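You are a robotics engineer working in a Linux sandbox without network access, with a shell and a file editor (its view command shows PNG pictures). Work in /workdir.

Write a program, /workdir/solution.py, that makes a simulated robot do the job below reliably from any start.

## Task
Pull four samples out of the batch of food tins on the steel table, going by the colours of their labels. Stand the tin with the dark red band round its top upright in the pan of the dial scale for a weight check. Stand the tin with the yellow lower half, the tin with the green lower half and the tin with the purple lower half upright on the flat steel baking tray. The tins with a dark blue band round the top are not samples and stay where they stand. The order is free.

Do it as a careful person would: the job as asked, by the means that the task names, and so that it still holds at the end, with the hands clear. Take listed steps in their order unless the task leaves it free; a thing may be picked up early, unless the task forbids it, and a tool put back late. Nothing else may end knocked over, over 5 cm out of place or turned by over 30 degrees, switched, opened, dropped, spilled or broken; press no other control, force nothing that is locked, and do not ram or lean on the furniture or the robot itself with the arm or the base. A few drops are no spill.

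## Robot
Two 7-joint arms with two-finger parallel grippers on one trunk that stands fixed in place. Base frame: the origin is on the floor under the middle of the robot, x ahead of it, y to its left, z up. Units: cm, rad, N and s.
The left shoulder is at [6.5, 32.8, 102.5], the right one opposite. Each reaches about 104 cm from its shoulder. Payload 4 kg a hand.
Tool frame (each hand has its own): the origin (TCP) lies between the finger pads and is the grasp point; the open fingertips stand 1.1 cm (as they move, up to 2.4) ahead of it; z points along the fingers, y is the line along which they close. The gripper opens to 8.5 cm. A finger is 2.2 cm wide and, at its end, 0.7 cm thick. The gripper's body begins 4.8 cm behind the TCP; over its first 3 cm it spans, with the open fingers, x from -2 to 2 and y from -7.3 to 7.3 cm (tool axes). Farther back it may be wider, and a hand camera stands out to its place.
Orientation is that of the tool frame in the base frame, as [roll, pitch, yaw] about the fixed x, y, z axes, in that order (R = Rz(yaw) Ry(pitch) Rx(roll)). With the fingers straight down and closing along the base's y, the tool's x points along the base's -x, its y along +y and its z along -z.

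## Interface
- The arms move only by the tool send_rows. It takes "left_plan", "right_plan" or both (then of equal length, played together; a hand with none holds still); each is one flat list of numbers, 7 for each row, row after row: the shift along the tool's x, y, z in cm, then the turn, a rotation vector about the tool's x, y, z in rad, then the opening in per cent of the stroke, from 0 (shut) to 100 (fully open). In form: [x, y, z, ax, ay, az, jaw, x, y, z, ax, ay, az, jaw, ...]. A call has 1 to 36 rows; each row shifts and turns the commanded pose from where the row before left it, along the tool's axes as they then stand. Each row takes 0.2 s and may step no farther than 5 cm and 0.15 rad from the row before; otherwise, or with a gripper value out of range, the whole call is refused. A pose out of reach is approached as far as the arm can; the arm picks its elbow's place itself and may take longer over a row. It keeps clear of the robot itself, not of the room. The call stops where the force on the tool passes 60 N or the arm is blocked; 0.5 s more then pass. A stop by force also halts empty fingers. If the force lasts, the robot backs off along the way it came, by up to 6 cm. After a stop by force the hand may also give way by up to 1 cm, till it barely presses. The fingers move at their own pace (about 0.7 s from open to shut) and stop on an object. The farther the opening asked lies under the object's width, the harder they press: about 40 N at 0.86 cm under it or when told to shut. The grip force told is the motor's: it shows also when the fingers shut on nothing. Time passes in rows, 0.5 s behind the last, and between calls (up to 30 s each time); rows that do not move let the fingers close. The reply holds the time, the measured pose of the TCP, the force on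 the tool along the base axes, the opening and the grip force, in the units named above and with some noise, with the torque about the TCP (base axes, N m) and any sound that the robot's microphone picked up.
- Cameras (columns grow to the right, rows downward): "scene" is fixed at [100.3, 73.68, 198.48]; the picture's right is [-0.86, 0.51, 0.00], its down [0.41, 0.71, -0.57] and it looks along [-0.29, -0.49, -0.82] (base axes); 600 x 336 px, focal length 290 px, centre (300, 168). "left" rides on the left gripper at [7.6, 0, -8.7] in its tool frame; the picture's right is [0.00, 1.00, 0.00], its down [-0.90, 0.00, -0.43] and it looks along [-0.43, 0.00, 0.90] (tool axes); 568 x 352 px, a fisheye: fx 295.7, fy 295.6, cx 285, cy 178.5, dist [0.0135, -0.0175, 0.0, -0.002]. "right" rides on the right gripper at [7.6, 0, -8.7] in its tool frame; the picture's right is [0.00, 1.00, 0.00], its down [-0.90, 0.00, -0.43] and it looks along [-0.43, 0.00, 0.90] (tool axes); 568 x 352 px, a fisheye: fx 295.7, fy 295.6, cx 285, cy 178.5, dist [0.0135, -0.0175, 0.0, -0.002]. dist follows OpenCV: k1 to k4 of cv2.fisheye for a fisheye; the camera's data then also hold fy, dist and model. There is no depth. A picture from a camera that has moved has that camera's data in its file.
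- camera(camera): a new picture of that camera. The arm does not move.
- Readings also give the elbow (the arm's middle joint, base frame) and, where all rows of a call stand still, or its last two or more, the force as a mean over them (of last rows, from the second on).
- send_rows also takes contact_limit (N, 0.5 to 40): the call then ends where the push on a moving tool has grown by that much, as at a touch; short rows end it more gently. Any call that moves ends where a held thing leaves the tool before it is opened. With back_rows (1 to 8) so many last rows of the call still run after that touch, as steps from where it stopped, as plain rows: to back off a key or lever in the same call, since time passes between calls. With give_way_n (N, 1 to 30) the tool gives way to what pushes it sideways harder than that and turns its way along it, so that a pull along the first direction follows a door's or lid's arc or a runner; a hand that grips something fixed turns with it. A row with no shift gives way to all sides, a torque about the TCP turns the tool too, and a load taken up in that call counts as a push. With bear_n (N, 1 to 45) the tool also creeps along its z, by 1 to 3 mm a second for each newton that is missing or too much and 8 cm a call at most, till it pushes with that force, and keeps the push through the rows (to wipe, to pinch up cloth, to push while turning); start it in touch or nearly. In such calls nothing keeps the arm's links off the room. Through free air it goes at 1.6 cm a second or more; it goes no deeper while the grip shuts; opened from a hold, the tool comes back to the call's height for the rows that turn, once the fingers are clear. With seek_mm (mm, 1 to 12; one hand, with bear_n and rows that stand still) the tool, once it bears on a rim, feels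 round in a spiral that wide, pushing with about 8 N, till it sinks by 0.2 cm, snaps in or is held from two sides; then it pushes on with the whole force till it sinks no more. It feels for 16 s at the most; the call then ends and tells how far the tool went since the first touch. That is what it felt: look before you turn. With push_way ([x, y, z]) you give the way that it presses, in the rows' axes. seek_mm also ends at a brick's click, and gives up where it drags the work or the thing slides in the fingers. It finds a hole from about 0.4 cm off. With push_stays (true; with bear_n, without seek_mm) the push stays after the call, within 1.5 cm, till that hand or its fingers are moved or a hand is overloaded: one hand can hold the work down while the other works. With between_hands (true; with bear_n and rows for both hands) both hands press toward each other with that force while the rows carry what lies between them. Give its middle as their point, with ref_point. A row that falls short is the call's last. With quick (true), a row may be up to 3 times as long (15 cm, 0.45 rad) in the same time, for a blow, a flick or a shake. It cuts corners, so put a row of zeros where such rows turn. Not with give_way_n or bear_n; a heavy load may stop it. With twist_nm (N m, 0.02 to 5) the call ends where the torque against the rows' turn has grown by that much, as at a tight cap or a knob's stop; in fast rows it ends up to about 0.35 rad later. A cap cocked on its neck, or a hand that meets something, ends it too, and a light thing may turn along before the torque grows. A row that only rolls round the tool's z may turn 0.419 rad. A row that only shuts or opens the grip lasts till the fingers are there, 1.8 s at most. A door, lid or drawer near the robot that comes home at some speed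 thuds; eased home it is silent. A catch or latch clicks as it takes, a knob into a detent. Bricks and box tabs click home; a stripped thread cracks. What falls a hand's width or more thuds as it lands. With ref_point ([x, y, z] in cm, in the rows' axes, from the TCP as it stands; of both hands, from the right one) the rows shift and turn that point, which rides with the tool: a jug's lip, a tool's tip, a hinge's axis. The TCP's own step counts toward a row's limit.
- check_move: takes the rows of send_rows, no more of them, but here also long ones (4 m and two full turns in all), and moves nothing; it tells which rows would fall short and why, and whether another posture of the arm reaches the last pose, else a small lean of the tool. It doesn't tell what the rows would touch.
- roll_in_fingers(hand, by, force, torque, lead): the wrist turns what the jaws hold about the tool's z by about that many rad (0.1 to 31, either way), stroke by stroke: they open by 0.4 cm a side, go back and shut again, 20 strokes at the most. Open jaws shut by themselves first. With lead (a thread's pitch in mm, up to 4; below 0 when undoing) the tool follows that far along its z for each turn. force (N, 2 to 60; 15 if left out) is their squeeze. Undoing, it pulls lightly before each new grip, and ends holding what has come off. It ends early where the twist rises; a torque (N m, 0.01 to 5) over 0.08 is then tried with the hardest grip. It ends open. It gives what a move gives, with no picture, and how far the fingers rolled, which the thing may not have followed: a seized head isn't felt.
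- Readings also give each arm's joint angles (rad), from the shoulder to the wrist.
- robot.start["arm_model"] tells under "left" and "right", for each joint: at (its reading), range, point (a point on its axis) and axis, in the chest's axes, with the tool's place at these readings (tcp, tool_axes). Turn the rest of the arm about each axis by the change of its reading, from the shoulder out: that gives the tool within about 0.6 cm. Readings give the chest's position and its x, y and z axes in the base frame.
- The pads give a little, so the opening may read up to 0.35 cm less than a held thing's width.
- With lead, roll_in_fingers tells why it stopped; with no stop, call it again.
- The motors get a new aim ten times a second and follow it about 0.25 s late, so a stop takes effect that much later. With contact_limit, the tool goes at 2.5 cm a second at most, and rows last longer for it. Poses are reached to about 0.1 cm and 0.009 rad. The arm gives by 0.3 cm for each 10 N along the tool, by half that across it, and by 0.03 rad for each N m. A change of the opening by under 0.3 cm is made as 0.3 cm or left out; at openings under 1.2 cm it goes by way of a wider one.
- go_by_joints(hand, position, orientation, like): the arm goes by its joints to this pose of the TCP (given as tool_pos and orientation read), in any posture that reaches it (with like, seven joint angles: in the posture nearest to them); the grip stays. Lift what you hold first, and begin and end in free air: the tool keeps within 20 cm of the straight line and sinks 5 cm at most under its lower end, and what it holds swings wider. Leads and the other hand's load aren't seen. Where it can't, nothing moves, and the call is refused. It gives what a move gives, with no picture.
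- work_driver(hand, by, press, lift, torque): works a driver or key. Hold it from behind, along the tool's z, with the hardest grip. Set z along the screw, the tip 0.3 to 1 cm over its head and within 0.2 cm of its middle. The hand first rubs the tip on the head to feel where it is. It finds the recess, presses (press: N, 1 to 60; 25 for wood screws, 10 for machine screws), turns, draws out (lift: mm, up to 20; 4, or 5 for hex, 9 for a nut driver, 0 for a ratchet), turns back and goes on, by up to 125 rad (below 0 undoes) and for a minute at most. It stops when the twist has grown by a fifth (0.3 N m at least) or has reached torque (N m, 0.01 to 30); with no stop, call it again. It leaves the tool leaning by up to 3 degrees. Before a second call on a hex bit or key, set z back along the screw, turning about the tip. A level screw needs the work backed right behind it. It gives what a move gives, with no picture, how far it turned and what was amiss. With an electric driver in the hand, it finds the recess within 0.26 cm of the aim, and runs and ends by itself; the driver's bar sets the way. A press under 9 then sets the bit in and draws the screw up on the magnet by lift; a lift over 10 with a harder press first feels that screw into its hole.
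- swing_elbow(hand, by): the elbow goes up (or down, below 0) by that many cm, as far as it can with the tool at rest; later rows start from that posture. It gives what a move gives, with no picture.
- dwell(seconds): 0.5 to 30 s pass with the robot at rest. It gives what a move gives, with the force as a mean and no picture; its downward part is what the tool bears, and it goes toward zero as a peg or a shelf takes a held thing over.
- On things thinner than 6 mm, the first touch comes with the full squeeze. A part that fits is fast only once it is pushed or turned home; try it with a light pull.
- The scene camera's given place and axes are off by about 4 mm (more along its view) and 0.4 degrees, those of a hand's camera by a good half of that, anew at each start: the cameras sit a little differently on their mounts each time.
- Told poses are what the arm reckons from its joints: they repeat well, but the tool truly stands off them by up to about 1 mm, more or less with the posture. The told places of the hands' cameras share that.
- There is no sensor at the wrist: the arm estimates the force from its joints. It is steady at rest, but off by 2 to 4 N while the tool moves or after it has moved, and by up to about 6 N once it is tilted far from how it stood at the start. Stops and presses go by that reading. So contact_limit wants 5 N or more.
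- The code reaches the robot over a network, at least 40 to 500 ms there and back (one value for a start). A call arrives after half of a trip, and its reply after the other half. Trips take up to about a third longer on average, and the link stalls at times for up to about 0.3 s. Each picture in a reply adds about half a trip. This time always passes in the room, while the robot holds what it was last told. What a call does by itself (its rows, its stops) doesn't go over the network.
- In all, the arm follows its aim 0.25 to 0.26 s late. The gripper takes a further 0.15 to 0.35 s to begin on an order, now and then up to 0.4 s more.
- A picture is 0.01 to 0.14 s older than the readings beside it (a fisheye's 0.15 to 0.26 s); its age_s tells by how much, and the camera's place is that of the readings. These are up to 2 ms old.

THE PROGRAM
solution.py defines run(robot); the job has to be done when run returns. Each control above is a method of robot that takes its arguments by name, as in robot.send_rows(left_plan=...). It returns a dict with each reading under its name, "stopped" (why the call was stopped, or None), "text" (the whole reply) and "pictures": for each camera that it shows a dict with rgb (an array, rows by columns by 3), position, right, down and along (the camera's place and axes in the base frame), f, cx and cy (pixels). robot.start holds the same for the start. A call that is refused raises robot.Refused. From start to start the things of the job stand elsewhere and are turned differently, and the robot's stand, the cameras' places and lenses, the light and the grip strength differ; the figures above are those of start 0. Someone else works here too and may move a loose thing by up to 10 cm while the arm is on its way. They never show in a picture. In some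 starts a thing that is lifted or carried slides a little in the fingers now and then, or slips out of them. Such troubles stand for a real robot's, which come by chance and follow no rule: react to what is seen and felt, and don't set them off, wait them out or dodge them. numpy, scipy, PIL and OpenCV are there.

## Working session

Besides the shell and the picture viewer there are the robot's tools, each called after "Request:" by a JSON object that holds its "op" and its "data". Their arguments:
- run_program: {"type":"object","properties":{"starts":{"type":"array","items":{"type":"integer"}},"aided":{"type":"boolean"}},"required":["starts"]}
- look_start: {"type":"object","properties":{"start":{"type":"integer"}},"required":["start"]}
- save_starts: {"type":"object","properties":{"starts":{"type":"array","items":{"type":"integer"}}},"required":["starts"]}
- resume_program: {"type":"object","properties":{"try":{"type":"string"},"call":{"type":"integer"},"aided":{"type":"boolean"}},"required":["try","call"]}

Start 0 reads:
t: 0.0
left_tool_pos: [37.34, 33.51, 112.92]
left_orientation: [3.141, 0.0, -3.141]
left_wrist_force: [0.0, 0.0, 0.0]
left_torque: [0.0, 0.0, 0.0]
left_width: 8.53
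left_grasp_force: 0.0
left_joint angles: [1.881, -0.553, 1.18, 1.62, 0.515, 1.73, 2.468]
left_elbow: [13.49, 53.31, 138.62]
right_tool_pos: [37.37, -33.54, 112.88]
right_orientation: [3.141, 0.0, 3.14]
right_wrist_force: [0.0, 0.0, 0.0]
right_torque: [0.0, 0.0, 0.0]
right_width: 8.53
right_grasp_force: 0.0
right_joint angles: [2.009, -0.7, 1.077, 1.62, 0.628, 1.841, 2.283]
right_elbow: [18.1, -56.8, 134.99]
chest position: [0.0, 0.0, 102.47]
chest axes: [[1.0, 0.0, 0.0], [0.0, 1.0, 0.0], [0.0, 0.0, 1.0]]
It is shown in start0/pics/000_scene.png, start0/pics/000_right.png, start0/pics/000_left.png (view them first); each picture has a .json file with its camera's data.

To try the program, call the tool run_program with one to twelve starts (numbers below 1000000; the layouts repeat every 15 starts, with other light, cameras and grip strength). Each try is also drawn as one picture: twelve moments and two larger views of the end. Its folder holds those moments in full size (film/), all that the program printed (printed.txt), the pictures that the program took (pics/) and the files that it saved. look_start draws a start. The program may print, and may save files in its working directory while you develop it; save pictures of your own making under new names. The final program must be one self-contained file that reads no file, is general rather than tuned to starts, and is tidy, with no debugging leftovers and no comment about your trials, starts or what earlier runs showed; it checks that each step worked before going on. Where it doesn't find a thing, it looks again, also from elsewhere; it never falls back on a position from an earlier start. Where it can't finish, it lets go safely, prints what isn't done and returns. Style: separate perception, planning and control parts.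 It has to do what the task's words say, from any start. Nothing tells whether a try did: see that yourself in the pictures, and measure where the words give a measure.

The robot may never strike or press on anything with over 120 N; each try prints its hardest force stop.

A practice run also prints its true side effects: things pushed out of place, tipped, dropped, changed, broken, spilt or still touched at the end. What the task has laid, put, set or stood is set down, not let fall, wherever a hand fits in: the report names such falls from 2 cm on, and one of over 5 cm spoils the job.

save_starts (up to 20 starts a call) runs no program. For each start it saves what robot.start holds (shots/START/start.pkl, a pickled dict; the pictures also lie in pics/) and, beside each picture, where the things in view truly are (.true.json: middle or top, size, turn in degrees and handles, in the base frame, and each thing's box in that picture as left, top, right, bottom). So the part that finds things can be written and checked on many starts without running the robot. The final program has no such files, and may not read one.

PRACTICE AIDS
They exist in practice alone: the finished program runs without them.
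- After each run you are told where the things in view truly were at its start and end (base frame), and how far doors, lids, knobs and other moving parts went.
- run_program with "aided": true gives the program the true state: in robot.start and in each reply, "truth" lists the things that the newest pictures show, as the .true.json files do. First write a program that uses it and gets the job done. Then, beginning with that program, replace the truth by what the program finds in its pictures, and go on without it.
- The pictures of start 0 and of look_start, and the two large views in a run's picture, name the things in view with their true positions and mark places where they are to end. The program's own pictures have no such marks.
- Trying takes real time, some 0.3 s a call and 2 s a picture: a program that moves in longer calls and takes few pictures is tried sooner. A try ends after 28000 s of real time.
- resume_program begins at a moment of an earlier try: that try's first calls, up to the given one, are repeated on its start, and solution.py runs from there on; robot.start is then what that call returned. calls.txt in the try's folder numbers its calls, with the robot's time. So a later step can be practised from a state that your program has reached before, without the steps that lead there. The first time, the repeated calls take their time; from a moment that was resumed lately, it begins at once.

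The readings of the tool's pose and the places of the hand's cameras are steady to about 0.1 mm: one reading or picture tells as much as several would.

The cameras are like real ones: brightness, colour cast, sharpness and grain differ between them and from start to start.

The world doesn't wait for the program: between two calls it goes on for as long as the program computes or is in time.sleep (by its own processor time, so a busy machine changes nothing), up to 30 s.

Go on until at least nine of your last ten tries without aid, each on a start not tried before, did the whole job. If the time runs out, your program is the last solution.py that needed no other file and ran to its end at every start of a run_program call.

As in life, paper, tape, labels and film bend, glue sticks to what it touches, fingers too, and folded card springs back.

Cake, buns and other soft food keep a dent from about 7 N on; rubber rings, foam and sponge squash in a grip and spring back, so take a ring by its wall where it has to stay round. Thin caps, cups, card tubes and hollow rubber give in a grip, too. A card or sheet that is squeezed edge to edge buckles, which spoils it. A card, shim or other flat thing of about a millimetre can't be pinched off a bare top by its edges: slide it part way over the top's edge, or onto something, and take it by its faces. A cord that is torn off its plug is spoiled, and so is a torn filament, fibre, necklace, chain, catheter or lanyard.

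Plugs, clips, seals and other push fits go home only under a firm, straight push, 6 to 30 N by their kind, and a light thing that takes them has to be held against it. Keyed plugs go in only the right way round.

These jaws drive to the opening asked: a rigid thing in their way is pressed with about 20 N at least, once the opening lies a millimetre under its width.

```bash
cd /workdir && ls -laR . | head -50 && cat start0/pics/*.json && nproc && free -g && python3 -c "import cv2, numpy, scipy; print(cv2.__version__, numpy.__version__, scipy.__version__)"
```

```text
.:
total 16
drwxr-xr-x  4 agent agent 4096 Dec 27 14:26 .
drwxr-xr-x 22 root  root  4096 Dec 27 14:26 ..
drwxr-xr-x  2 agent agent 4096 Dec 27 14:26 pics
drwxr-xr-x  3 agent agent 4096 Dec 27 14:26 start0

./pics:
total 8
drwxr-xr-x 2 agent agent 4096 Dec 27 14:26 .
drwxr-xr-x 4 agent agent 4096 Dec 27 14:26 ..

./start0:
total 12
drwxr-xr-x 3 agent agent 4096 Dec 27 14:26 .
drwxr-xr-x 4 agent agent 4096 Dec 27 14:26 ..
drwxr-xr-x 2 agent agent 4096 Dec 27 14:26 pics

./start0/pics:
total 888
drwxr-xr-x 2 agent agent   4096 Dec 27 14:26 .
drwxr-xr-x 3 agent agent   4096 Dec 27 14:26 ..
-rw-r--r-- 1 agent agent    265 Jan  1  1970 000_left.json
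-rw-r--r-- 1 agent agent 287640 Jan  1  1970 000_left.png
-rw-r--r-- 1 agent agent    265 Jan  1  1970 000_right.json
-rw-r--r-- 1 agent agent 294514 Jan  1  1970 000_right.png
-rw-r--r-- 1 agent agent    194 Jan  1  1970 000_scene.json
-rw-r--r-- 1 agent agent 300073 Jan  1  1970 000_scene.png
{"position": [29.77, 33.55, 121.59], "right": [-0.001, 1.0, 0.0011], "down": [0.9022, 0.0004, 0.4312], "along": [0.4312, 0.0013, -0.9023], "f": 295.7, "cx": 285.0, "cy": 178.5, "fy": 295.6, "dist": [0.0135, -0.0175, 0.0, -0.002], "model": "fisheye", "age_s": 0.227}{"position": [29.75, -33.54, 121.62], "right": [0.0004, 1.0, 0.0015], "down": [0.9023, -0.0011, 0.431], "along": [0.431, 0.0012, -0.9023], "f": 295.7, "cx": 285.0, "cy": 178.5, "fy": 295.6, "dist": [0.0135, -0.0175, 0.0, -0.002], "model": "fisheye", "age_s": 0.214}{"position": [100.3, 73.68, 198.48], "right": [-0.863, 0.5052, 0.0], "down": [0.4145, 0.708, -0.5718], "along": [-0.2889, -0.4934, -0.8204], "f": 290.5, "cx": 300.0, "cy": 168.0, "age_s": 0.123}2
               total        used        free      shared  buff/cache   available
Mem:               3           0           3           0           0           3
Swap:              0           0           0
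4.12.0 2.3.5 1.16.1
```

View /workdir/start0/pics/000_scene.png

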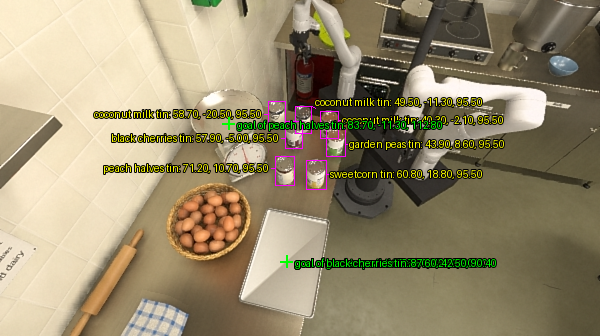

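View /workdir/start0/pics/000_right.png

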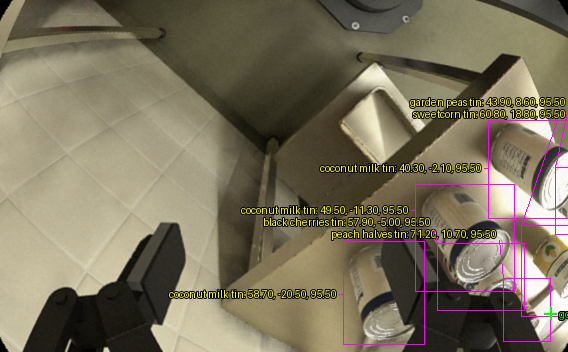

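View /workdir/start0/pics/000_left.png

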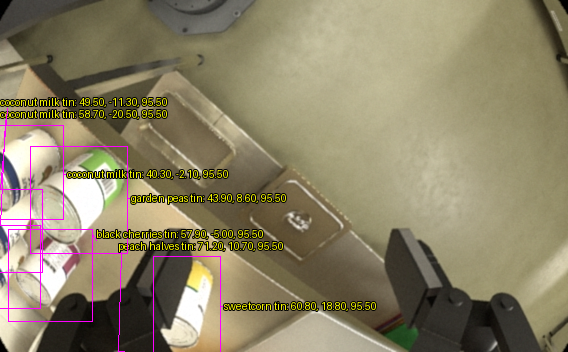

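Request:
{"op": "save_starts", "data": {"starts": [0,1,2,3,4,5,6,7,8,9,10,11,12,13,14,15,16,17,18,19]}}

```text
shots/0: start.pkl, pics/000_scene.true.json, pics/000_right.true.json, pics/000_left.true.json
shots/1: start.pkl, pics/000_scene.true.json, pics/000_right.true.json, pics/000_left.true.json
shots/2: start.pkl, pics/000_scene.true.json, pics/000_right.true.json, pics/000_left.true.json
shots/3: start.pkl, pics/000_scene.true.json, pics/000_right.true.json, pics/000_left.true.json
shots/4: start.pkl, pics/000_scene.true.json, pics/000_right.true.json, pics/000_left.true.json
shots/5: start.pkl, pics/000_scene.true.json, pics/000_right.true.json, pics/000_left.true.json
shots/6: start.pkl, pics/000_scene.true.json, pics/000_right.true.json, pics/000_left.true.json
shots/7: start.pkl, pics/000_scene.true.json, pics/000_right.true.json, pics/000_left.true.json
shots/8: start.pkl, pics/000_scene.true.json, pics/000_right.true.json, pics/000_left.true.json
shots/9: start.pkl, pics/000_scene.true.json, pics/000_right.true.json, pics/000_left.true.json
shots/10: start.pkl, pics/000_scene.true.json, pics/000_right.true.json, pics/000_left.true.json
shots/11: start.pkl, pics/000_scene.true.json, pics/000_right.true.json, pics/000_left.true.json
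shots/12: start.pkl, pics/000_scene.true.json, pics/000_right.true.json, pics/000_left.true.json
shots/13: start.pkl, pics/000_scene.true.json, pics/000_right.true.json, pics/000_left.true.json
shots/14: start.pkl, pics/000_scene.true.json, pics/000_right.true.json, pics/000_left.true.json
shots/15: start.pkl, pics/000_scene.true.json, pics/000_right.true.json, pics/000_left.true.json
shots/16: start.pkl, pics/000_scene.true.json, pics/000_right.true.json, pics/000_left.true.json
shots/17: start.pkl, pics/000_scene.true.json, pics/000_right.true.json, pics/000_left.true.json
shots/18: start.pkl, pics/000_scene.true.json, pics/000_right.true.json, pics/000_left.true.json
shots/19: start.pkl, pics/000_scene.true.json, pics/000_right.true.json, pics/000_left.true.json
```

```bash
cd /workdir && ls shots/0 shots/0/pics && cat shots/0/pics/000_scene.true.json && python3 -c "
import pickle, numpy as np
s=pickle.load(open('shots/0/start.pkl','rb'))
def show(d,ind=0):
    for k,v in d.items():
        if isinstance(v,dict):
            print(' '*ind+str(k)); show(v,ind+2)
        elif isinstance(v,np.ndarray) and v.size>20: print(' '*ind+str(k),v.shape,v.dtype)
        else: print(' '*ind+str(k),repr(v))
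show(s)
"
```

```text
shots/0:
pics
start.pkl

shots/0/pics:
000_left.json
000_left.png
000_left.true.json
000_right.json
000_right.png
000_right.true.json
000_scene.json
000_scene.png
000_scene.true.json
{"time_s": 0.0, "things": [{"name": "peach halves tin", "centre": [71.2, 10.7, 95.5], "size": [7.4, 7.4, 11.0], "yaw": -114.0, "tilt": 0, "foot_top_z": [90.0, 101.0], "box": [275, 156, 294, 185]}, {"name": "scale pan", "top": [83.7, -11.3, 112.8], "size": [12.2, 12.2], "yaw": 135.0}, {"name": "sweetcorn tin", "centre": [60.8, 18.8, 95.5], "size": [7.4, 7.4, 11.0], "yaw": -40.0, "tilt": 0, "foot_top_z": [90.0, 101.0], "box": [306, 160, 326, 189]}, {"name": "baking tray", "top": [87.6, 42.5, 90.4], "size": [35.4, 25.4], "yaw": 47.0}, {"name": "garden peas tin", "centre": [43.9, 8.6, 95.5], "size": [7.4, 7.4, 11.0], "yaw": 60.0, "tilt": 0, "foot_top_z": [90.0, 101.0], "box": [326, 128, 345, 156]}, {"name": "black cherries tin", "centre": [57.9, -5.0, 95.5], "size": [7.4, 7.4, 11.0], "yaw": -4.0, "tilt": 0, "foot_top_z": [90.0, 101.0], "box": [285, 121, 302, 148]}, {"name": "coconut milk tin", "centre": [58.7, -20.5, 95.5], "size": [7.4, 7.4, 11.0], "yaw": 135.0, "tilt": 0, "foot_top_z": [90.0, 101.0], "box": [268, 101, 285, 128]}, {"name": "coconut milk tin", "centre": [49.5, -11.3, 95.5], "size": [7.4, 7.4, 11.0], "yaw": 135.0, "tilt": 0, "foot_top_z": [90.0, 101.0], "box": [295, 106, 311, 133]}, {"name": "coconut milk tin", "centre": [40.3, -2.1, 95.5], "size": [7.4, 7.4, 11.0], "yaw": 135.0, "tilt": 0, "foot_top_z": [90.0, 101.0], "box": [320, 111, 338, 138]}]}stopped None
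text 't: 0.0\nleft_tool_pos: [37.34, 33.51, 112.92]\nleft_orientation: [3.141, 0.0, -3.141]\nleft_wrist_force: [0.0, 0.0, 0.0]\nleft_torque: [0.0, 0.0, 0.0]\nleft_width: 8.53\nleft_grasp_force: 0.0\nleft_joint angles: [1.881, -0.553, 1.18, 1.62, 0.515, 1.73, 2.468]\nleft_elbow: [13.49, 53.31, 138.62]\nright_tool_pos: [37.37, -33.54, 112.88]\nright_orientation: [3.141, 0.0, 3.14]\nright_wrist_force: [0.0, 0.0, 0.0]\nright_torque: [0.0, 0.0, 0.0]\nright_width: 8.53\nright_grasp_force: 0.0\nright_joint angles: [2.009, -0.7, 1.077, 1.62, 0.628, 1.841, 2.283]\nright_elbow: [18.1, -56.8, 134.99]\nchest position: [0.0, 0.0, 102.47]\nchest axes: [[1.0, 0.0, 0.0], [0.0, 1.0, 0.0], [0.0, 0.0, 1.0]]'
t 0.0
left_tool_pos [37.34, 33.51, 112.92]
left_orientation [3.141, 0.0, -3.141]
left_wrist_force [0.0, 0.0, 0.0]
left_torque [0.0, 0.0, 0.0]
left_width 8.53
left_grasp_force 0.0
left_joint angles [1.881, -0.553, 1.18, 1.62, 0.515, 1.73, 2.468]
left_elbow [13.49, 53.31, 138.62]
right_tool_pos [37.37, -33.54, 112.88]
right_orientation [3.141, 0.0, 3.14]
right_wrist_force [0.0, 0.0, 0.0]
right_torque [0.0, 0.0, 0.0]
right_width 8.53
right_grasp_force 0.0
right_joint angles [2.009, -0.7, 1.077, 1.62, 0.628, 1.841, 2.283]
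right_elbow [18.1, -56.8, 134.99]
chest position [0.0, 0.0, 102.47]
chest axes [[1.0, 0.0, 0.0], [0.0, 1.0, 0.0], [0.0, 0.0, 1.0]]
pictures
  scene
    position array([100.3 ,  73.68, 198.48])
    right array([-0.863 ,  0.5052,  0.    ])
    down array([ 0.4145,  0.708 , -0.5718])
    along array([-0.2889, -0.4934, -0.8204])
    f 290.5
    cx 300.0
    cy 168.0
    age_s 0.123
    rgb (336, 600, 3) uint8
  right
    position array([ 29.75, -33.54, 121.62])
    right array([4.0e-04, 1.0e+00, 1.5e-03])
    down array([ 0.9023, -0.0011,  0.431 ])
    along array([ 0.431 ,  0.0012, -0.9023])
    f 295.7
    cx 285.0
    cy 178.5
    fy 295.6
    dist array([ 0.0135, -0.0175,  0.    , -0.002 ])
    model 'fisheye'
    age_s 0.214
    rgb (352, 568, 3) uint8
  left
    position array([ 29.77,  33.55, 121.59])
    right array([-0.001 ,  1.    ,  0.0011])
    down array([9.022e-01, 4.000e-04, 4.312e-01])
    along array([ 0.4312,  0.0013, -0.9023])
    f 295.7
    cx 285.0
    cy 178.5
    fy 295.6
    dist array([ 0.0135, -0.0175,  0.    , -0.002 ])
    model 'fisheye'
    age_s 0.227
    rgb (352, 568, 3) uint8
arm_model
  left
    at [1.88199, -0.55344, 1.17932, 1.62036, 0.5147, 1.73032, 2.4679]
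    range [[-3.05433, 3.05433], [-2.19911, 2.19911], [-3.05433, 3.05433], [0.03491, 2.53073], [-3.05433, 3.05433], [-2.04204, 2.04204], [-3.05433, 3.05433]]
    point [[6.0, 33.0, -12.84], [6.51, 32.84, 0.0], [10.5, 43.17, 17.9], [13.5, 53.29, 36.1], [29.2, 40.05, 39.71], [37.37, 33.51, 41.38], [37.35, 33.51, 24.64]]
    axis [[0.0, 0.0, -1.0], [0.952, -0.3061, 0.0], [0.1609, 0.5004, 0.8507], [0.6039, 0.6318, -0.4859], [0.7717, -0.616, 0.1581], [0.6239, 0.7815, 0.0002], [-0.0004, 0.0006, -1.0]]
    slides [False, False, False, False, False, False, False]
    tcp [37.34, 33.52, 10.43]
    tool_axes [[-1.0, 0.0, 0.0004], [0.0, 1.0, 0.0006], [-0.0004, 0.0006, -1.0]]
  right
    at [2.008, -0.69918, 1.07669, 1.61914, 0.62762, 1.84185, 2.28219]
    range [[-3.05433, 3.05433], [-2.19911, 2.19911], [-3.05433, 3.05433], [0.03491, 2.53073], [-3.05433, 3.05433], [-2.04204, 2.04204], [-3.05433, 3.05433]]
    point [[6.0, -33.0, -12.84], [6.49, -32.77, 0.0], [12.8, -44.77, 16.1], [18.08, -56.77, 32.57], [30.75, -41.32, 38.51], [37.41, -33.58, 41.35], [37.39, -33.56, 24.6]]
    axis [[0.0, 0.0, 1.0], [-0.9059, -0.4235, 0.0], [-0.2725, 0.583, -0.7654], [-0.715, 0.4096, 0.5666], [-0.6299, -0.729, -0.2679], [-0.7568, 0.6536, 0.001], [0.0006, -0.0008, 1.0]]
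    slides [False, False, False, False, False, False, False]
    tcp [37.38, -33.55, 10.4]
    tool_axes [[-1.0, 0.001, 0.0006], [0.001, 1.0, 0.0008], [-0.0006, 0.0008, -1.0]]
```

```bash
cd /workdir && mkdir -p dev && python3 -c "
import json,pickle,numpy as np,cv2
for i in range(20):
    s=pickle.load(open(f'shots/{i}/start.pkl','rb'))
    t=json.load(open(f'shots/{i}/pics/000_scene.true.json'))
    p=s['pictures']['scene']
    print(i,'cam',p['position'],p['along'],p['f'],p['rgb'].shape,'L',s['left_tool_pos'],'R',s['right_tool_pos'],s['chest position'], s['pictures']['left']['f'])
    for th in t['things']:
        print('    ',th['name'],th.get('centre',th.get('top')),th['size'],th['yaw'],th.get('foot_top_z'))
ims=[cv2.imread(f'shots/{i}/pics/000_scene.png') for i in range(20)]
for k in range(0,20,6):
    sub=ims[k:k+6]
    while len(sub)<6: sub.append(np.zeros_like(ims[0]))
    cv2.imwrite(f'dev/m{k}.png',np.vstack([np.hstack(sub[j:j+2]) for j in (0,2,4)]))
"
```

```text
0 cam [100.3   73.68 198.48] [-0.2889 -0.4934 -0.8204] 290.5 (336, 600, 3) L [37.34, 33.51, 112.92] R [37.37, -33.54, 112.88] [0.0, 0.0, 102.47] 295.7
     peach halves tin [71.2, 10.7, 95.5] [7.4, 7.4, 11.0] -114.0 [90.0, 101.0]
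     scale pan [83.7, -11.3, 112.8] [12.2, 12.2] 135.0 None
     sweetcorn tin [60.8, 18.8, 95.5] [7.4, 7.4, 11.0] -40.0 [90.0, 101.0]
     baking tray [87.6, 42.5, 90.4] [35.4, 25.4] 47.0 None
     garden peas tin [43.9, 8.6, 95.5] [7.4, 7.4, 11.0] 60.0 [90.0, 101.0]
     black cherries tin [57.9, -5.0, 95.5] [7.4, 7.4, 11.0] -4.0 [90.0, 101.0]
     coconut milk tin [58.7, -20.5, 95.5] [7.4, 7.4, 11.0] 135.0 [90.0, 101.0]
     coconut milk tin [49.5, -11.3, 95.5] [7.4, 7.4, 11.0] 135.0 [90.0, 101.0]
     coconut milk tin [40.3, -2.1, 95.5] [7.4, 7.4, 11.0] 135.0 [90.0, 101.0]
1 cam [ 73.58  89.29 166.83] [-0.1017 -0.8401 -0.5329] 352.7 (336, 600, 3) L [37.38, 33.53, 112.85] R [49.88, -33.5, 112.97] [-0.01, 0.0, 102.48] 295.7
     peach halves tin [65.6, 3.5, 95.5] [7.4, 7.4, 11.0] -137.0 [90.0, 101.0]
     scale pan [80.2, -14.8, 112.8] [12.2, 12.2] 135.0 None
     sweetcorn tin [62.1, 14.3, 95.5] [7.4, 7.4, 11.0] -129.0 [90.0, 101.0]
     baking tray [78.2, 30.0, 90.4] [35.4, 25.4] 135.0 None
     garden peas tin [46.1, 9.3, 95.5] [7.4, 7.4, 11.0] -94.0 [90.0, 101.0]
     black cherries tin [52.6, -3.4, 95.5] [7.4, 7.4, 11.0] -55.0 [90.0, 101.0]
     coconut milk tin [55.2, -24.0, 95.5] [7.4, 7.4, 11.0] 135.0 [90.0, 101.0]
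     coconut milk tin [46.0, -14.8, 95.5] [7.4, 7.4, 11.0] 135.0 [90.0, 101.0]
     coconut milk tin [36.8, -5.7, 95.5] [7.4, 7.4, 11.0] 135.0 [90.0, 101.0]Traceback (most recent call last):
  File "<string>", line 9, in <module>
    print('    ',th['name'],th.get('centre',th.get('top')),th['size'],th['yaw'],th.get('foot_top_z'))
                                                           ~~^^^^^^^^
KeyError: 'size'
```

View /workdir/dev/m0.png

```text
The path /workdir/dev/m0.png does not exist. Please provide a valid path.
```

View /workdir/dev/m6.png

```text
The path /workdir/dev/m6.png does not exist. Please provide a valid path.
```

View /workdir/dev/m12.png

```text
The path /workdir/dev/m12.png does not exist. Please provide a valid path.
```

```bash
cd /workdir && mkdir -p dev && python3 -c "
import json,pickle,numpy as np,cv2
for i in range(20):
    s=pickle.load(open(f'shots/{i}/start.pkl','rb'))
    t=json.load(open(f'shots/{i}/pics/000_scene.true.json'))
    p=s['pictures']['scene']
    print(i,'cam',p['position'],p['along'],p['f'],p['rgb'].shape,'L',s['left_tool_pos'],'R',s['right_tool_pos'],s['chest position'], s['pictures']['left']['f'])
    for th in t['things']:
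        if 'size' in th: print('    ',th['name'],th.get('centre',th.get('top')),th['size'],th['yaw'],th.get('foot_top_z'))
        else: print('    ',th)
ims=[cv2.imread(f'shots/{i}/pics/000_scene.png') for i in range(20)]
for k in range(0,20,6):
    sub=ims[k:k+6]
    while len(sub)<6: sub.append(np.zeros_like(ims[0]))
    cv2.imwrite(f'dev/m{k}.png',np.vstack([np.hstack(sub[j:j+2]) for j in (0,2,4)]))
"
```

```text
0 cam [100.3   73.68 198.48] [-0.2889 -0.4934 -0.8204] 290.5 (336, 600, 3) L [37.34, 33.51, 112.92] R [37.37, -33.54, 112.88] [0.0, 0.0, 102.47] 295.7
     peach halves tin [71.2, 10.7, 95.5] [7.4, 7.4, 11.0] -114.0 [90.0, 101.0]
     scale pan [83.7, -11.3, 112.8] [12.2, 12.2] 135.0 None
     sweetcorn tin [60.8, 18.8, 95.5] [7.4, 7.4, 11.0] -40.0 [90.0, 101.0]
     baking tray [87.6, 42.5, 90.4] [35.4, 25.4] 47.0 None
     garden peas tin [43.9, 8.6, 95.5] [7.4, 7.4, 11.0] 60.0 [90.0, 101.0]
     black cherries tin [57.9, -5.0, 95.5] [7.4, 7.4, 11.0] -4.0 [90.0, 101.0]
     coconut milk tin [58.7, -20.5, 95.5] [7.4, 7.4, 11.0] 135.0 [90.0, 101.0]
     coconut milk tin [49.5, -11.3, 95.5] [7.4, 7.4, 11.0] 135.0 [90.0, 101.0]
     coconut milk tin [40.3, -2.1, 95.5] [7.4, 7.4, 11.0] 135.0 [90.0, 101.0]
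1 cam [ 73.58  89.29 166.83] [-0.1017 -0.8401 -0.5329] 352.7 (336, 600, 3) L [37.38, 33.53, 112.85] R [49.88, -33.5, 112.97] [-0.01, 0.0, 102.48] 295.7
     peach halves tin [65.6, 3.5, 95.5] [7.4, 7.4, 11.0] -137.0 [90.0, 101.0]
     scale pan [80.2, -14.8, 112.8] [12.2, 12.2] 135.0 None
     sweetcorn tin [62.1, 14.3, 95.5] [7.4, 7.4, 11.0] -129.0 [90.0, 101.0]
     baking tray [78.2, 30.0, 90.4] [35.4, 25.4] 135.0 None
     garden peas tin [46.1, 9.3, 95.5] [7.4, 7.4, 11.0] -94.0 [90.0, 101.0]
     black cherries tin [52.6, -3.4, 95.5] [7.4, 7.4, 11.0] -55.0 [90.0, 101.0]
     coconut milk tin [55.2, -24.0, 95.5] [7.4, 7.4, 11.0] 135.0 [90.0, 101.0]
     coconut milk tin [46.0, -14.8, 95.5] [7.4, 7.4, 11.0] 135.0 [90.0, 101.0]
     coconut milk tin [36.8, -5.7, 95.5] [7.4, 7.4, 11.0] 135.0 [90.0, 101.0]
     {'name': 'dial scale cradle', 'centre': [80.2, -14.8, 112.0], 'moves': 'slides', 'axis': [0.0, 0.0, -1.0], 'now': -0.0, 'shut_open': [-0.2, 1.6]}
     scale pan [80.2, -14.8, 114.7] [27.8, 27.1, 4.6] 135.0 [112.4, 117.0]
     dial scale [80.2, -11.8, 99.8] [18.8, 21.0, 19.5] -180.0 [90.0, 109.5]
     {'name': 'dial scale needle', 'centre': [80.2, -3.5, 100.7], 'moves': 'turns', 'axis': [0.0, -0.99, -0.14], 'pivot': [80.2, -3.6, 100.0], 'now': -0.0, 'shut_open': [-60.0, 380.0], 'box': [242, 170, 248, 199]}
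2 cam [ 71.93  77.97 176.48] [-0.1035 -0.7841 -0.612 ] 357.9 (336, 600, 3) L [37.37, 33.54, 112.92] R [49.89, -33.55, 112.92] [-0.02, -0.01, 102.47] 295.7
     peach halves tin [63.1, -6.3, 95.5] [7.4, 7.4, 11.0] 108.0 [90.0, 101.0]
     scale pan [80.2, -21.9, 112.8] [12.2, 12.2] 135.0 None
     sweetcorn tin [56.4, 6.6, 95.5] [7.4, 7.4, 11.0] -140.0 [90.0, 101.0]
     baking tray [78.2, 22.9, 90.4] [35.4, 25.4] 135.0 None
     garden peas tin [45.2, 2.8, 95.5] [7.4, 7.4, 11.0] -58.0 [90.0, 101.0]
     black cherries tin [52.3, -13.6, 95.5] [7.4, 7.4, 11.0] 44.0 [90.0, 101.0]
     coconut milk tin [55.2, -31.1, 95.5] [7.4, 7.4, 11.0] 135.0 [90.0, 101.0]
     coconut milk tin [46.0, -21.9, 95.5] [7.4, 7.4, 11.0] 135.0 [90.0, 101.0]
     coconut milk tin [36.8, -12.7, 95.5] [7.4, 7.4, 11.0] 135.0 [90.0, 101.0]
     {'name': 'dial scale cradle', 'centre': [80.2, -21.9, 112.0], 'moves': 'slides', 'axis': [0.0, 0.0, -1.0], 'now': -0.0, 'shut_open': [-0.2, 1.6]}
     scale pan [80.2, -21.9, 114.7] [27.8, 27.1, 4.6] 135.0 [112.4, 117.0]
     dial scale [80.2, -18.9, 99.8] [18.8, 21.0, 19.5] -180.0 [90.0, 109.5]
     {'name': 'dial scale needle', 'centre': [80.2, -10.5, 100.7], 'moves': 'turns', 'axis': [0.0, -0.99, -0.14], 'pivot': [80.2, -10.7, 100.0], 'now': -0.0, 'shut_open': [-60.0, 380.0], 'box': [239, 169, 245, 197]}
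3 cam [113.81  68.53 172.36] [-0.4895 -0.584  -0.6475] 297.2 (336, 600, 3) L [37.38, 33.53, 112.92] R [37.39, -33.55, 112.94] [0.01, -0.01, 102.46] 295.7
     peach halves tin [64.3, -5.9, 95.5] [7.4, 7.4, 11.0] -62.0 [90.0, 101.0]
     scale pan [80.2, -21.9, 112.8] [12.2, 12.2] 135.0 None
     sweetcorn tin [51.3, 8.7, 95.5] [7.4, 7.4, 11.0] 96.0 [90.0, 101.0]
     baking tray [77.7, 25.8, 90.4] [35.4, 25.4] 49.0 None
     garden peas tin [48.1, -2.8, 95.5] [7.4, 7.4, 11.0] 46.0 [90.0, 101.0]
     black cherries tin [56.8, -13.8, 95.5] [7.4, 7.4, 11.0] -62.0 [90.0, 101.0]
     coconut milk tin [46.0, -21.9, 95.5] [7.4, 7.4, 11.0] 135.0 [90.0, 101.0]
     coconut milk tin [55.2, -31.1, 95.5] [7.4, 7.4, 11.0] 135.0 [90.0, 101.0]
     coconut milk tin [36.8, -12.7, 95.5] [7.4, 7.4, 11.0] 135.0 [90.0, 101.0]
     {'name': 'dial scale cradle', 'centre': [80.2, -21.9, 112.0], 'moves': 'slides', 'axis': [0.0, 0.0, -1.0], 'now': -0.0, 'shut_open': [-0.2, 1.6]}
     scale pan [80.2, -21.9, 114.7] [27.8, 27.1, 4.6] 135.0 [112.4, 117.0]
4 cam [126.4   78.5  207.03] [-0.464  -0.506  -0.7271] 425.3 (336, 600, 3) L [37.35, 33.54, 112.88] R [49.92, -33.59, 112.92] [-0.0, 0.01, 102.5] 295.7
     peach halves tin [64.3, 1.3, 95.5] [7.4, 7.4, 11.0] -96.0 [90.0, 101.0]
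     scale pan [80.2, -14.8, 112.8] [12.2, 12.2] 135.0 None
     sweetcorn tin [59.8, 15.6, 95.5] [7.4, 7.4, 11.0] 29.0 [90.0, 101.0]
     baking tray [78.2, 30.0, 90.4] [35.4, 25.4] 135.0 None
     garden peas tin [44.5, 2.3, 95.5] [7.4, 7.4, 11.0] 158.0 [90.0, 101.0]
     black cherries tin [54.4, -8.4, 95.5] [7.4, 7.4, 11.0] 83.0 [90.0, 101.0]
     coconut milk tin [55.2, -24.0, 95.5] [7.4, 7.4, 11.0] 135.0 [90.0, 101.0]
     coconut milk tin [46.0, -14.8, 95.5] [7.4, 7.4, 11.0] 135.0 [90.0, 101.0]
     coconut milk tin [36.8, -5.7, 95.5] [7.4, 7.4, 11.0] 135.0 [90.0, 101.0]
     {'name': 'dial scale cradle', 'centre': [80.2, -14.8, 112.0], 'moves': 'slides', 'axis': [0.0, 0.0, -1.0], 'now': -0.0, 'shut_open': [-0.2, 1.6]}
     scale pan [80.2, -14.8, 114.7] [27.8, 27.1, 4.6] 135.0 [112.4, 117.0]
     dial scale [80.2, -11.8, 99.8] [18.8, 21.0, 19.5] -180.0 [90.0, 109.5]
     {'name': 'dial scale needle', 'centre': [80.2, -3.5, 100.7], 'moves': 'turns', 'axis': [0.0, -0.99, -0.14], 'pivot': [80.2, -3.6, 100.0], 'now': -0.0, 'shut_open': [-60.0, 380.0], 'box': [228, 173, 237, 198]}
5 cam [ 91.59  69.75 185.35] [-0.3093 -0.6013 -0.7367] 326.4 (336, 600, 3) L [37.33, 33.47, 112.94] R [37.35, -33.56, 112.93] [0.0, 0.01, 102.47] 295.7
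     peach halves tin [65.1, 5.9, 95.5] [7.4, 7.4, 11.0] -104.0 [90.0, 101.0]
     scale pan [80.2, -14.8, 112.8] [12.2, 12.2] 135.0 None
     sweetcorn tin [56.6, 16.3, 95.5] [7.4, 7.4, 11.0] -160.0 [90.0, 101.0]
     baking tray [78.2, 30.0, 90.4] [35.4, 25.4] 135.0 None
     garden peas tin [47.9, 7.1, 95.5] [7.4, 7.4, 11.0] 13.0 [90.0, 101.0]
     black cherries tin [56.1, -2.1, 95.5] [7.4, 7.4, 11.0] -71.0 [90.0, 101.0]
     coconut milk tin [55.2, -24.0, 95.5] [7.4, 7.4, 11.0] 135.0 [90.0, 101.0]
     coconut milk tin [46.0, -14.8, 95.5] [7.4, 7.4, 11.0] 135.0 [90.0, 101.0]
     coconut milk tin [36.8, -5.7, 95.5] [7.4, 7.4, 11.0] 135.0 [90.0, 101.0]
6 cam [ 68.7   72.68 192.75] [-0.0419 -0.6245 -0.7799] 351.4 (336, 600, 3) L [37.35, 33.63, 112.89] R [49.92, -33.54, 112.97] [0.02, 0.0, 102.48] 295.7
     peach halves tin [65.5, 10.0, 95.5] [7.4, 7.4, 11.0] -149.0 [90.0, 101.0]
     scale pan [80.2, -7.8, 112.8] [12.2, 12.2] 135.0 None
     sweetcorn tin [58.3, 18.5, 95.5] [7.4, 7.4, 11.0] -26.0 [90.0, 101.0]
     baking tray [78.2, 37.0, 90.4] [35.4, 25.4] 135.0 None
     garden peas tin [41.6, 12.5, 95.5] [7.4, 7.4, 11.0] -67.0 [90.0, 101.0]
     black cherries tin [53.7, 2.8, 95.5] [7.4, 7.4, 11.0] -109.0 [90.0, 101.0]
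     coconut milk tin [55.2, -17.0, 95.5] [7.4, 7.4, 11.0] 135.0 [90.0, 101.0]
     coconut milk tin [46.0, -7.8, 95.5] [7.4, 7.4, 11.0] 135.0 [90.0, 101.0]
     coconut milk tin [36.8, 1.4, 95.5] [7.4, 7.4, 11.0] 135.0 [90.0, 101.0]
     {'name': 'dial scale cradle', 'centre': [80.2, -7.8, 112.0], 'moves': 'slides', 'axis': [0.0, 0.0, -1.0], 'now': -0.0, 'shut_open': [-0.2, 1.6]}
     scale pan [80.2, -7.8, 114.7] [27.8, 27.1, 4.6] 135.0 [112.4, 117.0]
     dial scale [80.2, -4.8, 99.8] [18.8, 21.0, 19.5] -180.0 [90.0, 109.5]
7 cam [ 76.48  86.74 170.95] [-0.1391 -0.8103 -0.5692] 354.7 (336, 600, 3) L [37.42, 33.54, 112.95] R [37.37, -33.55, 112.91] [0.01, -0.01, 102.48] 295.7
     peach halves tin [67.4, 8.3, 95.5] [7.4, 7.4, 11.0] -158.0 [90.0, 101.0]
     scale pan [80.2, -14.8, 112.8] [12.2, 12.2] 135.0 None
     sweetcorn tin [54.2, 16.8, 95.5] [7.4, 7.4, 11.0] -26.0 [90.0, 101.0]
     baking tray [78.2, 30.0, 90.4] [35.4, 25.4] 135.0 None
     garden peas tin [45.0, 0.6, 95.5] [7.4, 7.4, 11.0] -75.0 [90.0, 101.0]
     black cherries tin [58.3, -3.9, 95.5] [7.4, 7.4, 11.0] 147.0 [90.0, 101.0]
     coconut milk tin [55.2, -24.0, 95.5] [7.4, 7.4, 11.0] 135.0 [90.0, 101.0]
     coconut milk tin [46.0, -14.8, 95.5] [7.4, 7.4, 11.0] 135.0 [90.0, 101.0]
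     coconut milk tin [36.8, -5.7, 95.5] [7.4, 7.4, 11.0] 135.0 [90.0, 101.0]
8 cam [ 15.74 155.47 188.36] [ 0.184  -0.7831 -0.5941] 440.9 (336, 600, 3) L [16.34, 65.57, 113.02] R [37.39, -33.54, 112.94] [0.0, 0.01, 102.48] 295.7
     peach halves tin [44.6, 50.9, 95.5] [7.4, 7.4, 11.0] -14.0 [90.0, 101.0]
     scale pan [67.2, 46.2, 112.8] [12.2, 12.2] -180.0 None
     sweetcorn tin [27.4, 48.4, 95.5] [7.4, 7.4, 11.0] 34.0 [90.0, 101.0]
     baking tray [34.1, 76.5, 90.4] [35.4, 25.4] -180.0 None
     garden peas tin [30.8, 32.6, 95.5] [7.4, 7.4, 11.0] -9.0 [90.0, 101.0]
     black cherries tin [44.9, 39.5, 95.5] [7.4, 7.4, 11.0] -5.0 [90.0, 101.0]
     baking tray [34.1, 76.5, 90.9] [36.0, 26.0, 1.8] -180.0 [90.0, 91.8]
     {'name': 'induction hob front left knob', 'centre': [8.6, -50.5, 96.5], 'handles': [[8.6, -49.6, 96.5]], 'moves': 'turns', 'axis': [0.0, -1.0, 0.0], 'pivot': [8.6, -51.8, 96.5], 'now': 0.0, 'shut_open': [0.0, 170.0]}
     egg [53.8, 80.3, 96.6] [4.3, 4.3, 5.6] 176.0 [93.5, 99.7]
     egg [56.3, 75.2, 96.6] [4.3, 4.3, 5.6] -166.0 [93.5, 99.6]
     egg [58.0, 72.4, 99.5] [4.3, 4.3, 5.6] 139.0 [95.5, 103.5]
     egg [55.0, 83.1, 99.9] [4.3, 4.3, 5.6] 7.0 [96.2, 103.5]
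9 cam [ 81.71  62.34 195.4 ] [-0.2033 -0.5597 -0.8034] 355.4 (336, 600, 3) L [37.36, 33.54, 112.98] R [37.37, -33.53, 112.93] [0.01, -0.0, 102.46] 295.7
     peach halves tin [72.1, 1.5, 95.5] [7.4, 7.4, 11.0] 58.0 [90.0, 101.0]
     scale pan [83.7, -18.4, 112.8] [12.2, 12.2] 135.0 None
     sweetcorn tin [58.5, 5.3, 95.5] [7.4, 7.4, 11.0] 177.0 [90.0, 101.0]
     baking tray [81.8, 26.4, 90.4] [35.4, 25.4] 135.0 None
     garden peas tin [51.8, -2.8, 95.5] [7.4, 7.4, 11.0] -140.0 [90.0, 101.0]
     black cherries tin [63.4, -8.2, 95.5] [7.4, 7.4, 11.0] -142.0 [90.0, 101.0]
     coconut milk tin [49.5, -18.4, 95.5] [7.4, 7.4, 11.0] 135.0 [90.0, 101.0]
     coconut milk tin [58.7, -27.6, 95.5] [7.4, 7.4, 11.0] 135.0 [90.0, 101.0]
     coconut milk tin [40.3, -9.2, 95.5] [7.4, 7.4, 11.0] 135.0 [90.0, 101.0]
10 cam [ 55.84  89.29 169.6 ] [ 0.0575 -0.8303 -0.5543] 346.6 (336, 600, 3) L [37.38, 33.54, 112.93] R [37.34, -33.53, 112.88] [0.0, 0.0, 102.49] 295.7
     peach halves tin [58.7, 7.4, 95.5] [7.4, 7.4, 11.0] -43.0 [90.0, 101.0]
     scale pan [80.2, -14.8, 112.8] [12.2, 12.2] 135.0 None
     sweetcorn tin [49.6, 14.4, 95.5] [7.4, 7.4, 11.0] 106.0 [90.0, 101.0]
     baking tray [78.2, 30.0, 90.4] [35.4, 25.4] 135.0 None
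     garden peas tin [42.9, 6.2, 95.5] [7.4, 7.4, 11.0] -141.0 [90.0, 101.0]
     black cherries tin [54.3, -4.5, 95.5] [7.4, 7.4, 11.0] 98.0 [90.0, 101.0]
     coconut milk tin [55.2, -24.0, 95.5] [7.4, 7.4, 11.0] 135.0 [90.0, 101.0]
     coconut milk tin [46.0, -14.8, 95.5] [7.4, 7.4, 11.0] 135.0 [90.0, 101.0]
     coconut milk tin [36.8, -5.7, 95.5] [7.4, 7.4, 11.0] 135.0 [90.0, 101.0]
11 cam [112.84  79.44 170.53] [-0.4582 -0.6272 -0.6298] 291.5 (336, 600, 3) L [37.37, 33.55, 112.96] R [37.4, -33.54, 112.92] [0.01, 0.0, 102.5] 295.7
     peach halves tin [66.3, 4.5, 95.5] [7.4, 7.4, 11.0] -49.0 [90.0, 101.0]
     scale pan [80.2, -14.8, 112.8] [12.2, 12.2] 135.0 None
     sweetcorn tin [60.6, 15.3, 95.5] [7.4, 7.4, 11.0] -159.0 [90.0, 101.0]
     baking tray [79.2, 35.6, 90.4] [35.4, 25.4] 46.0 None
     garden peas tin [43.3, 5.7, 95.5] [7.4, 7.4, 11.0] -160.0 [90.0, 101.0]
     black cherries tin [55.5, -0.5, 95.5] [7.4, 7.4, 11.0] -176.0 [90.0, 101.0]
     coconut milk tin [55.2, -24.0, 95.5] [7.4, 7.4, 11.0] 135.0 [90.0, 101.0]
     coconut milk tin [46.0, -14.8, 95.5] [7.4, 7.4, 11.0] 135.0 [90.0, 101.0]
     coconut milk tin [36.8, -5.7, 95.5] [7.4, 7.4, 11.0] 135.0 [90.0, 101.0]
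12 cam [ 84.93  80.05 220.41] [-0.1935 -0.5795 -0.7917] 461.6 (336, 600, 3) L [37.33, 33.47, 112.97] R [49.85, -33.51, 112.93] [-0.01, -0.0, 102.45] 295.7
     peach halves tin [64.7, -0.6, 95.5] [7.4, 7.4, 11.0] -125.0 [90.0, 101.0]
     scale pan [80.2, -21.9, 112.8] [12.2, 12.2] 135.0 None
     sweetcorn tin [52.7, 9.7, 95.5] [7.4, 7.4, 11.0] -71.0 [90.0, 101.0]
     baking tray [78.2, 22.9, 90.4] [35.4, 25.4] 135.0 None
     garden peas tin [44.3, -4.3, 95.5] [7.4, 7.4, 11.0] 79.0 [90.0, 101.0]
     black cherries tin [56.6, -12.7, 95.5] [7.4, 7.4, 11.0] 52.0 [90.0, 101.0]
     coconut milk tin [55.2, -31.1, 95.5] [7.4, 7.4, 11.0] 135.0 [90.0, 101.0]
     coconut milk tin [46.0, -21.9, 95.5] [7.4, 7.4, 11.0] 135.0 [90.0, 101.0]
     coconut milk tin [36.8, -12.7, 95.5] [7.4, 7.4, 11.0] 135.0 [90.0, 101.0]
     {'name': 'dial scale cradle', 'centre': [80.2, -21.9, 112.0], 'moves': 'slides', 'axis': [0.0, 0.0, -1.0], 'now': -0.0, 'shut_open': [-0.2, 1.6]}
     scale pan [80.2, -21.9, 114.7] [27.8, 27.1, 4.6] 135.0 [112.4, 117.0]
     dial scale [80.2, -18.9, 99.8] [18.8, 21.0, 19.5] -180.0 [90.0, 109.5]
     {'name': 'dial scale needle', 'centre': [80.2, -10.5, 100.7], 'moves': 'turns', 'axis': [0.0, -0.99, -0.14], 'pivot': [80.2, -10.7, 100.0], 'now': -0.0, 'shut_open': [-60.0, 380.0], 'box': [221, 166, 228, 190]}
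13 cam [ 72.64  65.9  194.7 ] [-0.1216 -0.6018 -0.7894] 366.0 (336, 600, 3) L [37.41, 33.57, 112.92] R [37.3, -33.53, 112.9] [-0.0, -0.01, 102.49] 295.7
     peach halves tin [63.4, 6.6, 95.5] [7.4, 7.4, 11.0] 99.0 [90.0, 101.0]
     scale pan [80.2, -14.8, 112.8] [12.2, 12.2] 135.0 None
     sweetcorn tin [53.7, 15.8, 95.5] [7.4, 7.4, 11.0] -48.0 [90.0, 101.0]
     baking tray [78.2, 30.0, 90.4] [35.4, 25.4] 135.0 None
     garden peas tin [43.5, 4.9, 95.5] [7.4, 7.4, 11.0] 66.0 [90.0, 101.0]
     black cherries tin [50.6, -2.7, 95.5] [7.4, 7.4, 11.0] 44.0 [90.0, 101.0]
     coconut milk tin [55.2, -24.0, 95.5] [7.4, 7.4, 11.0] 135.0 [90.0, 101.0]
     coconut milk tin [46.0, -14.8, 95.5] [7.4, 7.4, 11.0] 135.0 [90.0, 101.0]
     coconut milk tin [36.8, -5.7, 95.5] [7.4, 7.4, 11.0] 135.0 [90.0, 101.0]
14 cam [ 69.11  72.   194.57] [-0.0291 -0.6314 -0.7749] 360.3 (336, 600, 3) L [37.33, 33.59, 112.86] R [37.41, -33.56, 112.92] [0.01, 0.01, 102.48] 295.7
     peach halves tin [71.8, 8.7, 95.5] [7.4, 7.4, 11.0] -102.0 [90.0, 101.0]
     scale pan [83.7, -11.3, 112.8] [12.2, 12.2] 135.0 None
     sweetcorn tin [61.0, 21.9, 95.5] [7.4, 7.4, 11.0] -117.0 [90.0, 101.0]
     baking tray [81.8, 33.5, 90.4] [35.4, 25.4] 135.0 None
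     garden peas tin [51.3, 6.2, 95.5] [7.4, 7.4, 11.0] -37.0 [90.0, 101.0]
     black cherries tin [58.1, -4.8, 95.5] [7.4, 7.4, 11.0] -81.0 [90.0, 101.0]
     coconut milk tin [58.7, -20.5, 95.5] [7.4, 7.4, 11.0] 135.0 [90.0, 101.0]
     coconut milk tin [49.5, -11.3, 95.5] [7.4, 7.4, 11.0] 135.0 [90.0, 101.0]
     coconut milk tin [40.3, -2.1, 95.5] [7.4, 7.4, 11.0] 135.0 [90.0, 101.0]
15 cam [ 72.01  96.77 183.02] [ 0.0085 -0.7669 -0.6417] 347.4 (336, 600, 3) L [37.35, 33.54, 112.9] R [37.38, -33.55, 112.95] [-0.01, -0.0, 102.48] 295.7
     peach halves tin [71.2, 10.7, 95.5] [7.4, 7.4, 11.0] -114.0 [90.0, 101.0]
     scale pan [83.7, -11.3, 112.8] [12.2, 12.2] 135.0 None
     sweetcorn tin [60.8, 18.8, 95.5] [7.4, 7.4, 11.0] -40.0 [90.0, 101.0]
     baking tray [87.6, 42.5, 90.4] [35.4, 25.4] 47.0 None
     garden peas tin [43.9, 8.6, 95.5] [7.4, 7.4, 11.0] 60.0 [90.0, 101.0]
     black cherries tin [57.9, -5.0, 95.5] [7.4, 7.4, 11.0] -4.0 [90.0, 101.0]
     coconut milk tin [58.7, -20.5, 95.5] [7.4, 7.4, 11.0] 135.0 [90.0, 101.0]
     coconut milk tin [49.5, -11.3, 95.5] [7.4, 7.4, 11.0] 135.0 [90.0, 101.0]
     coconut milk tin [40.3, -2.1, 95.5] [7.4, 7.4, 11.0] 135.0 [90.0, 101.0]
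16 cam [ 65.37  87.96 170.12] [-0.0023 -0.8256 -0.5642] 345.1 (336, 600, 3) L [37.31, 33.55, 112.94] R [49.87, -33.52, 112.92] [-0.01, 0.01, 102.47] 295.7
     peach halves tin [65.6, 3.5, 95.5] [7.4, 7.4, 11.0] -137.0 [90.0, 101.0]
     scale pan [80.2, -14.8, 112.8] [12.2, 12.2] 135.0 None
     sweetcorn tin [62.1, 14.3, 95.5] [7.4, 7.4, 11.0] -129.0 [90.0, 101.0]
     baking tray [78.2, 30.0, 90.4] [35.4, 25.4] 135.0 None
     garden peas tin [46.1, 9.3, 95.5] [7.4, 7.4, 11.0] -94.0 [90.0, 101.0]
     black cherries tin [52.6, -3.4, 95.5] [7.4, 7.4, 11.0] -55.0 [90.0, 101.0]
     coconut milk tin [55.2, -24.0, 95.5] [7.4, 7.4, 11.0] 135.0 [90.0, 101.0]
     coconut milk tin [46.0, -14.8, 95.5] [7.4, 7.4, 11.0] 135.0 [90.0, 101.0]
     coconut milk tin [36.8, -5.7, 95.5] [7.4, 7.4, 11.0] 135.0 [90.0, 101.0]
     {'name': 'dial scale cradle', 'centre': [80.2, -14.8, 112.0], 'moves': 'slides', 'axis': [0.0, 0.0, -1.0], 'now': -0.0, 'shut_open': [-0.2, 1.6]}
     scale pan [80.2, -14.8, 114.7] [27.8, 27.1, 4.6] 135.0 [112.4, 117.0]
     dial scale [80.2, -11.8, 99.8] [18.8, 21.0, 19.5] -180.0 [90.0, 109.5]
     {'name': 'dial scale needle', 'centre': [80.2, -3.5, 100.7], 'moves': 'turns', 'axis': [0.0, -0.99, -0.14], 'pivot': [80.2, -3.6, 100.0], 'now': -0.0, 'shut_open': [-60.0, 380.0], 'box': [253, 162, 258, 189]}
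17 cam [108.68  55.4  182.36] [-0.4604 -0.5003 -0.7333] 312.2 (336, 600, 3) L [37.38, 33.5, 112.91] R [49.93, -33.47, 112.96] [-0.01, -0.01, 102.48] 295.7
     peach halves tin [63.1, -6.3, 95.5] [7.4, 7.4, 11.0] 108.0 [90.0, 101.0]
     scale pan [80.2, -21.9, 112.8] [12.2, 12.2] 135.0 None
     sweetcorn tin [56.4, 6.6, 95.5] [7.4, 7.4, 11.0] -140.0 [90.0, 101.0]
     baking tray [78.2, 22.9, 90.4] [35.4, 25.4] 135.0 None
     garden peas tin [45.2, 2.8, 95.5] [7.4, 7.4, 11.0] -58.0 [90.0, 101.0]
     black cherries tin [52.3, -13.6, 95.5] [7.4, 7.4, 11.0] 44.0 [90.0, 101.0]
     coconut milk tin [55.2, -31.1, 95.5] [7.4, 7.4, 11.0] 135.0 [90.0, 101.0]
     coconut milk tin [46.0, -21.9, 95.5] [7.4, 7.4, 11.0] 135.0 [90.0, 101.0]
     coconut milk tin [36.8, -12.7, 95.5] [7.4, 7.4, 11.0] 135.0 [90.0, 101.0]
     {'name': 'dial scale cradle', 'centre': [80.2, -21.9, 112.0], 'moves': 'slides', 'axis': [0.0, 0.0, -1.0], 'now': -0.0, 'shut_open': [-0.2, 1.6]}
     scale pan [80.2, -21.9, 114.7] [27.8, 27.1, 4.6] 135.0 [112.4, 117.0]
     dial scale [80.2, -18.9, 99.8] [18.8, 21.0, 19.5] -180.0 [90.0, 109.5]
     {'name': 'dial scale needle', 'centre': [80.2, -10.5, 100.7], 'moves': 'turns', 'axis': [0.0, -0.99, -0.14], 'pivot': [80.2, -10.7, 100.0], 'now': -0.0, 'shut_open': [-60.0, 380.0], 'box': [224, 170, 233, 193]}
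18 cam [ 39.23 -54.95 193.13] [ 0.2306  0.5683 -0.7898] 461.6 (336, 600, 3) L [37.33, 33.49, 112.87] R [37.39, -33.55, 112.93] [-0.01, 0.0, 102.49] 295.7
     peach halves tin [64.3, -5.9, 95.5] [7.4, 7.4, 11.0] -62.0 [90.0, 101.0]
     scale pan [80.2, -21.9, 112.8] [12.2, 12.2] 135.0 None
     sweetcorn tin [51.3, 8.7, 95.5] [7.4, 7.4, 11.0] 96.0 [90.0, 101.0]
     baking tray [77.7, 25.8, 90.4] [35.4, 25.4] 49.0 None
     garden peas tin [48.1, -2.8, 95.5] [7.4, 7.4, 11.0] 46.0 [90.0, 101.0]
     black cherries tin [56.8, -13.8, 95.5] [7.4, 7.4, 11.0] -62.0 [90.0, 101.0]
     coconut milk tin [46.0, -21.9, 95.5] [7.4, 7.4, 11.0] 135.0 [90.0, 101.0]
     coconut milk tin [55.2, -31.1, 95.5] [7.4, 7.4, 11.0] 135.0 [90.0, 101.0]
     coconut milk tin [36.8, -12.7, 95.5] [7.4, 7.4, 11.0] 135.0 [90.0, 101.0]
     {'name': 'dial scale cradle', 'centre': [80.2, -21.9, 112.0], 'moves': 'slides', 'axis': [0.0, 0.0, -1.0], 'now': -0.0, 'shut_open': [-0.2, 1.6]}
     scale pan [80.2, -21.9, 114.7] [27.8, 27.1, 4.6] 135.0 [112.4, 117.0]
19 cam [ 21.68 -48.57 191.04] [ 0.4113  0.5019 -0.7609] 461.6 (336, 600, 3) L [37.37, 33.57, 112.9] R [37.41, -33.54, 112.91] [0.02, -0.01, 102.48] 295.7
     peach halves tin [64.3, 1.3, 95.5] [7.4, 7.4, 11.0] -96.0 [90.0, 101.0]
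     scale pan [80.2, -14.8, 112.8] [12.2, 12.2] 135.0 None
     sweetcorn tin [59.8, 15.6, 95.5] [7.4, 7.4, 11.0] 29.0 [90.0, 101.0]
     baking tray [78.2, 30.0, 90.4] [35.4, 25.4] 135.0 None
     garden peas tin [44.5, 2.3, 95.5] [7.4, 7.4, 11.0] 158.0 [90.0, 101.0]
     black cherries tin [54.4, -8.4, 95.5] [7.4, 7.4, 11.0] 83.0 [90.0, 101.0]
     coconut milk tin [55.2, -24.0, 95.5] [7.4, 7.4, 11.0] 135.0 [90.0, 101.0]
     coconut milk tin [46.0, -14.8, 95.5] [7.4, 7.4, 11.0] 135.0 [90.0, 101.0]
     coconut milk tin [36.8, -5.7, 95.5] [7.4, 7.4, 11.0] 135.0 [90.0, 101.0]
```

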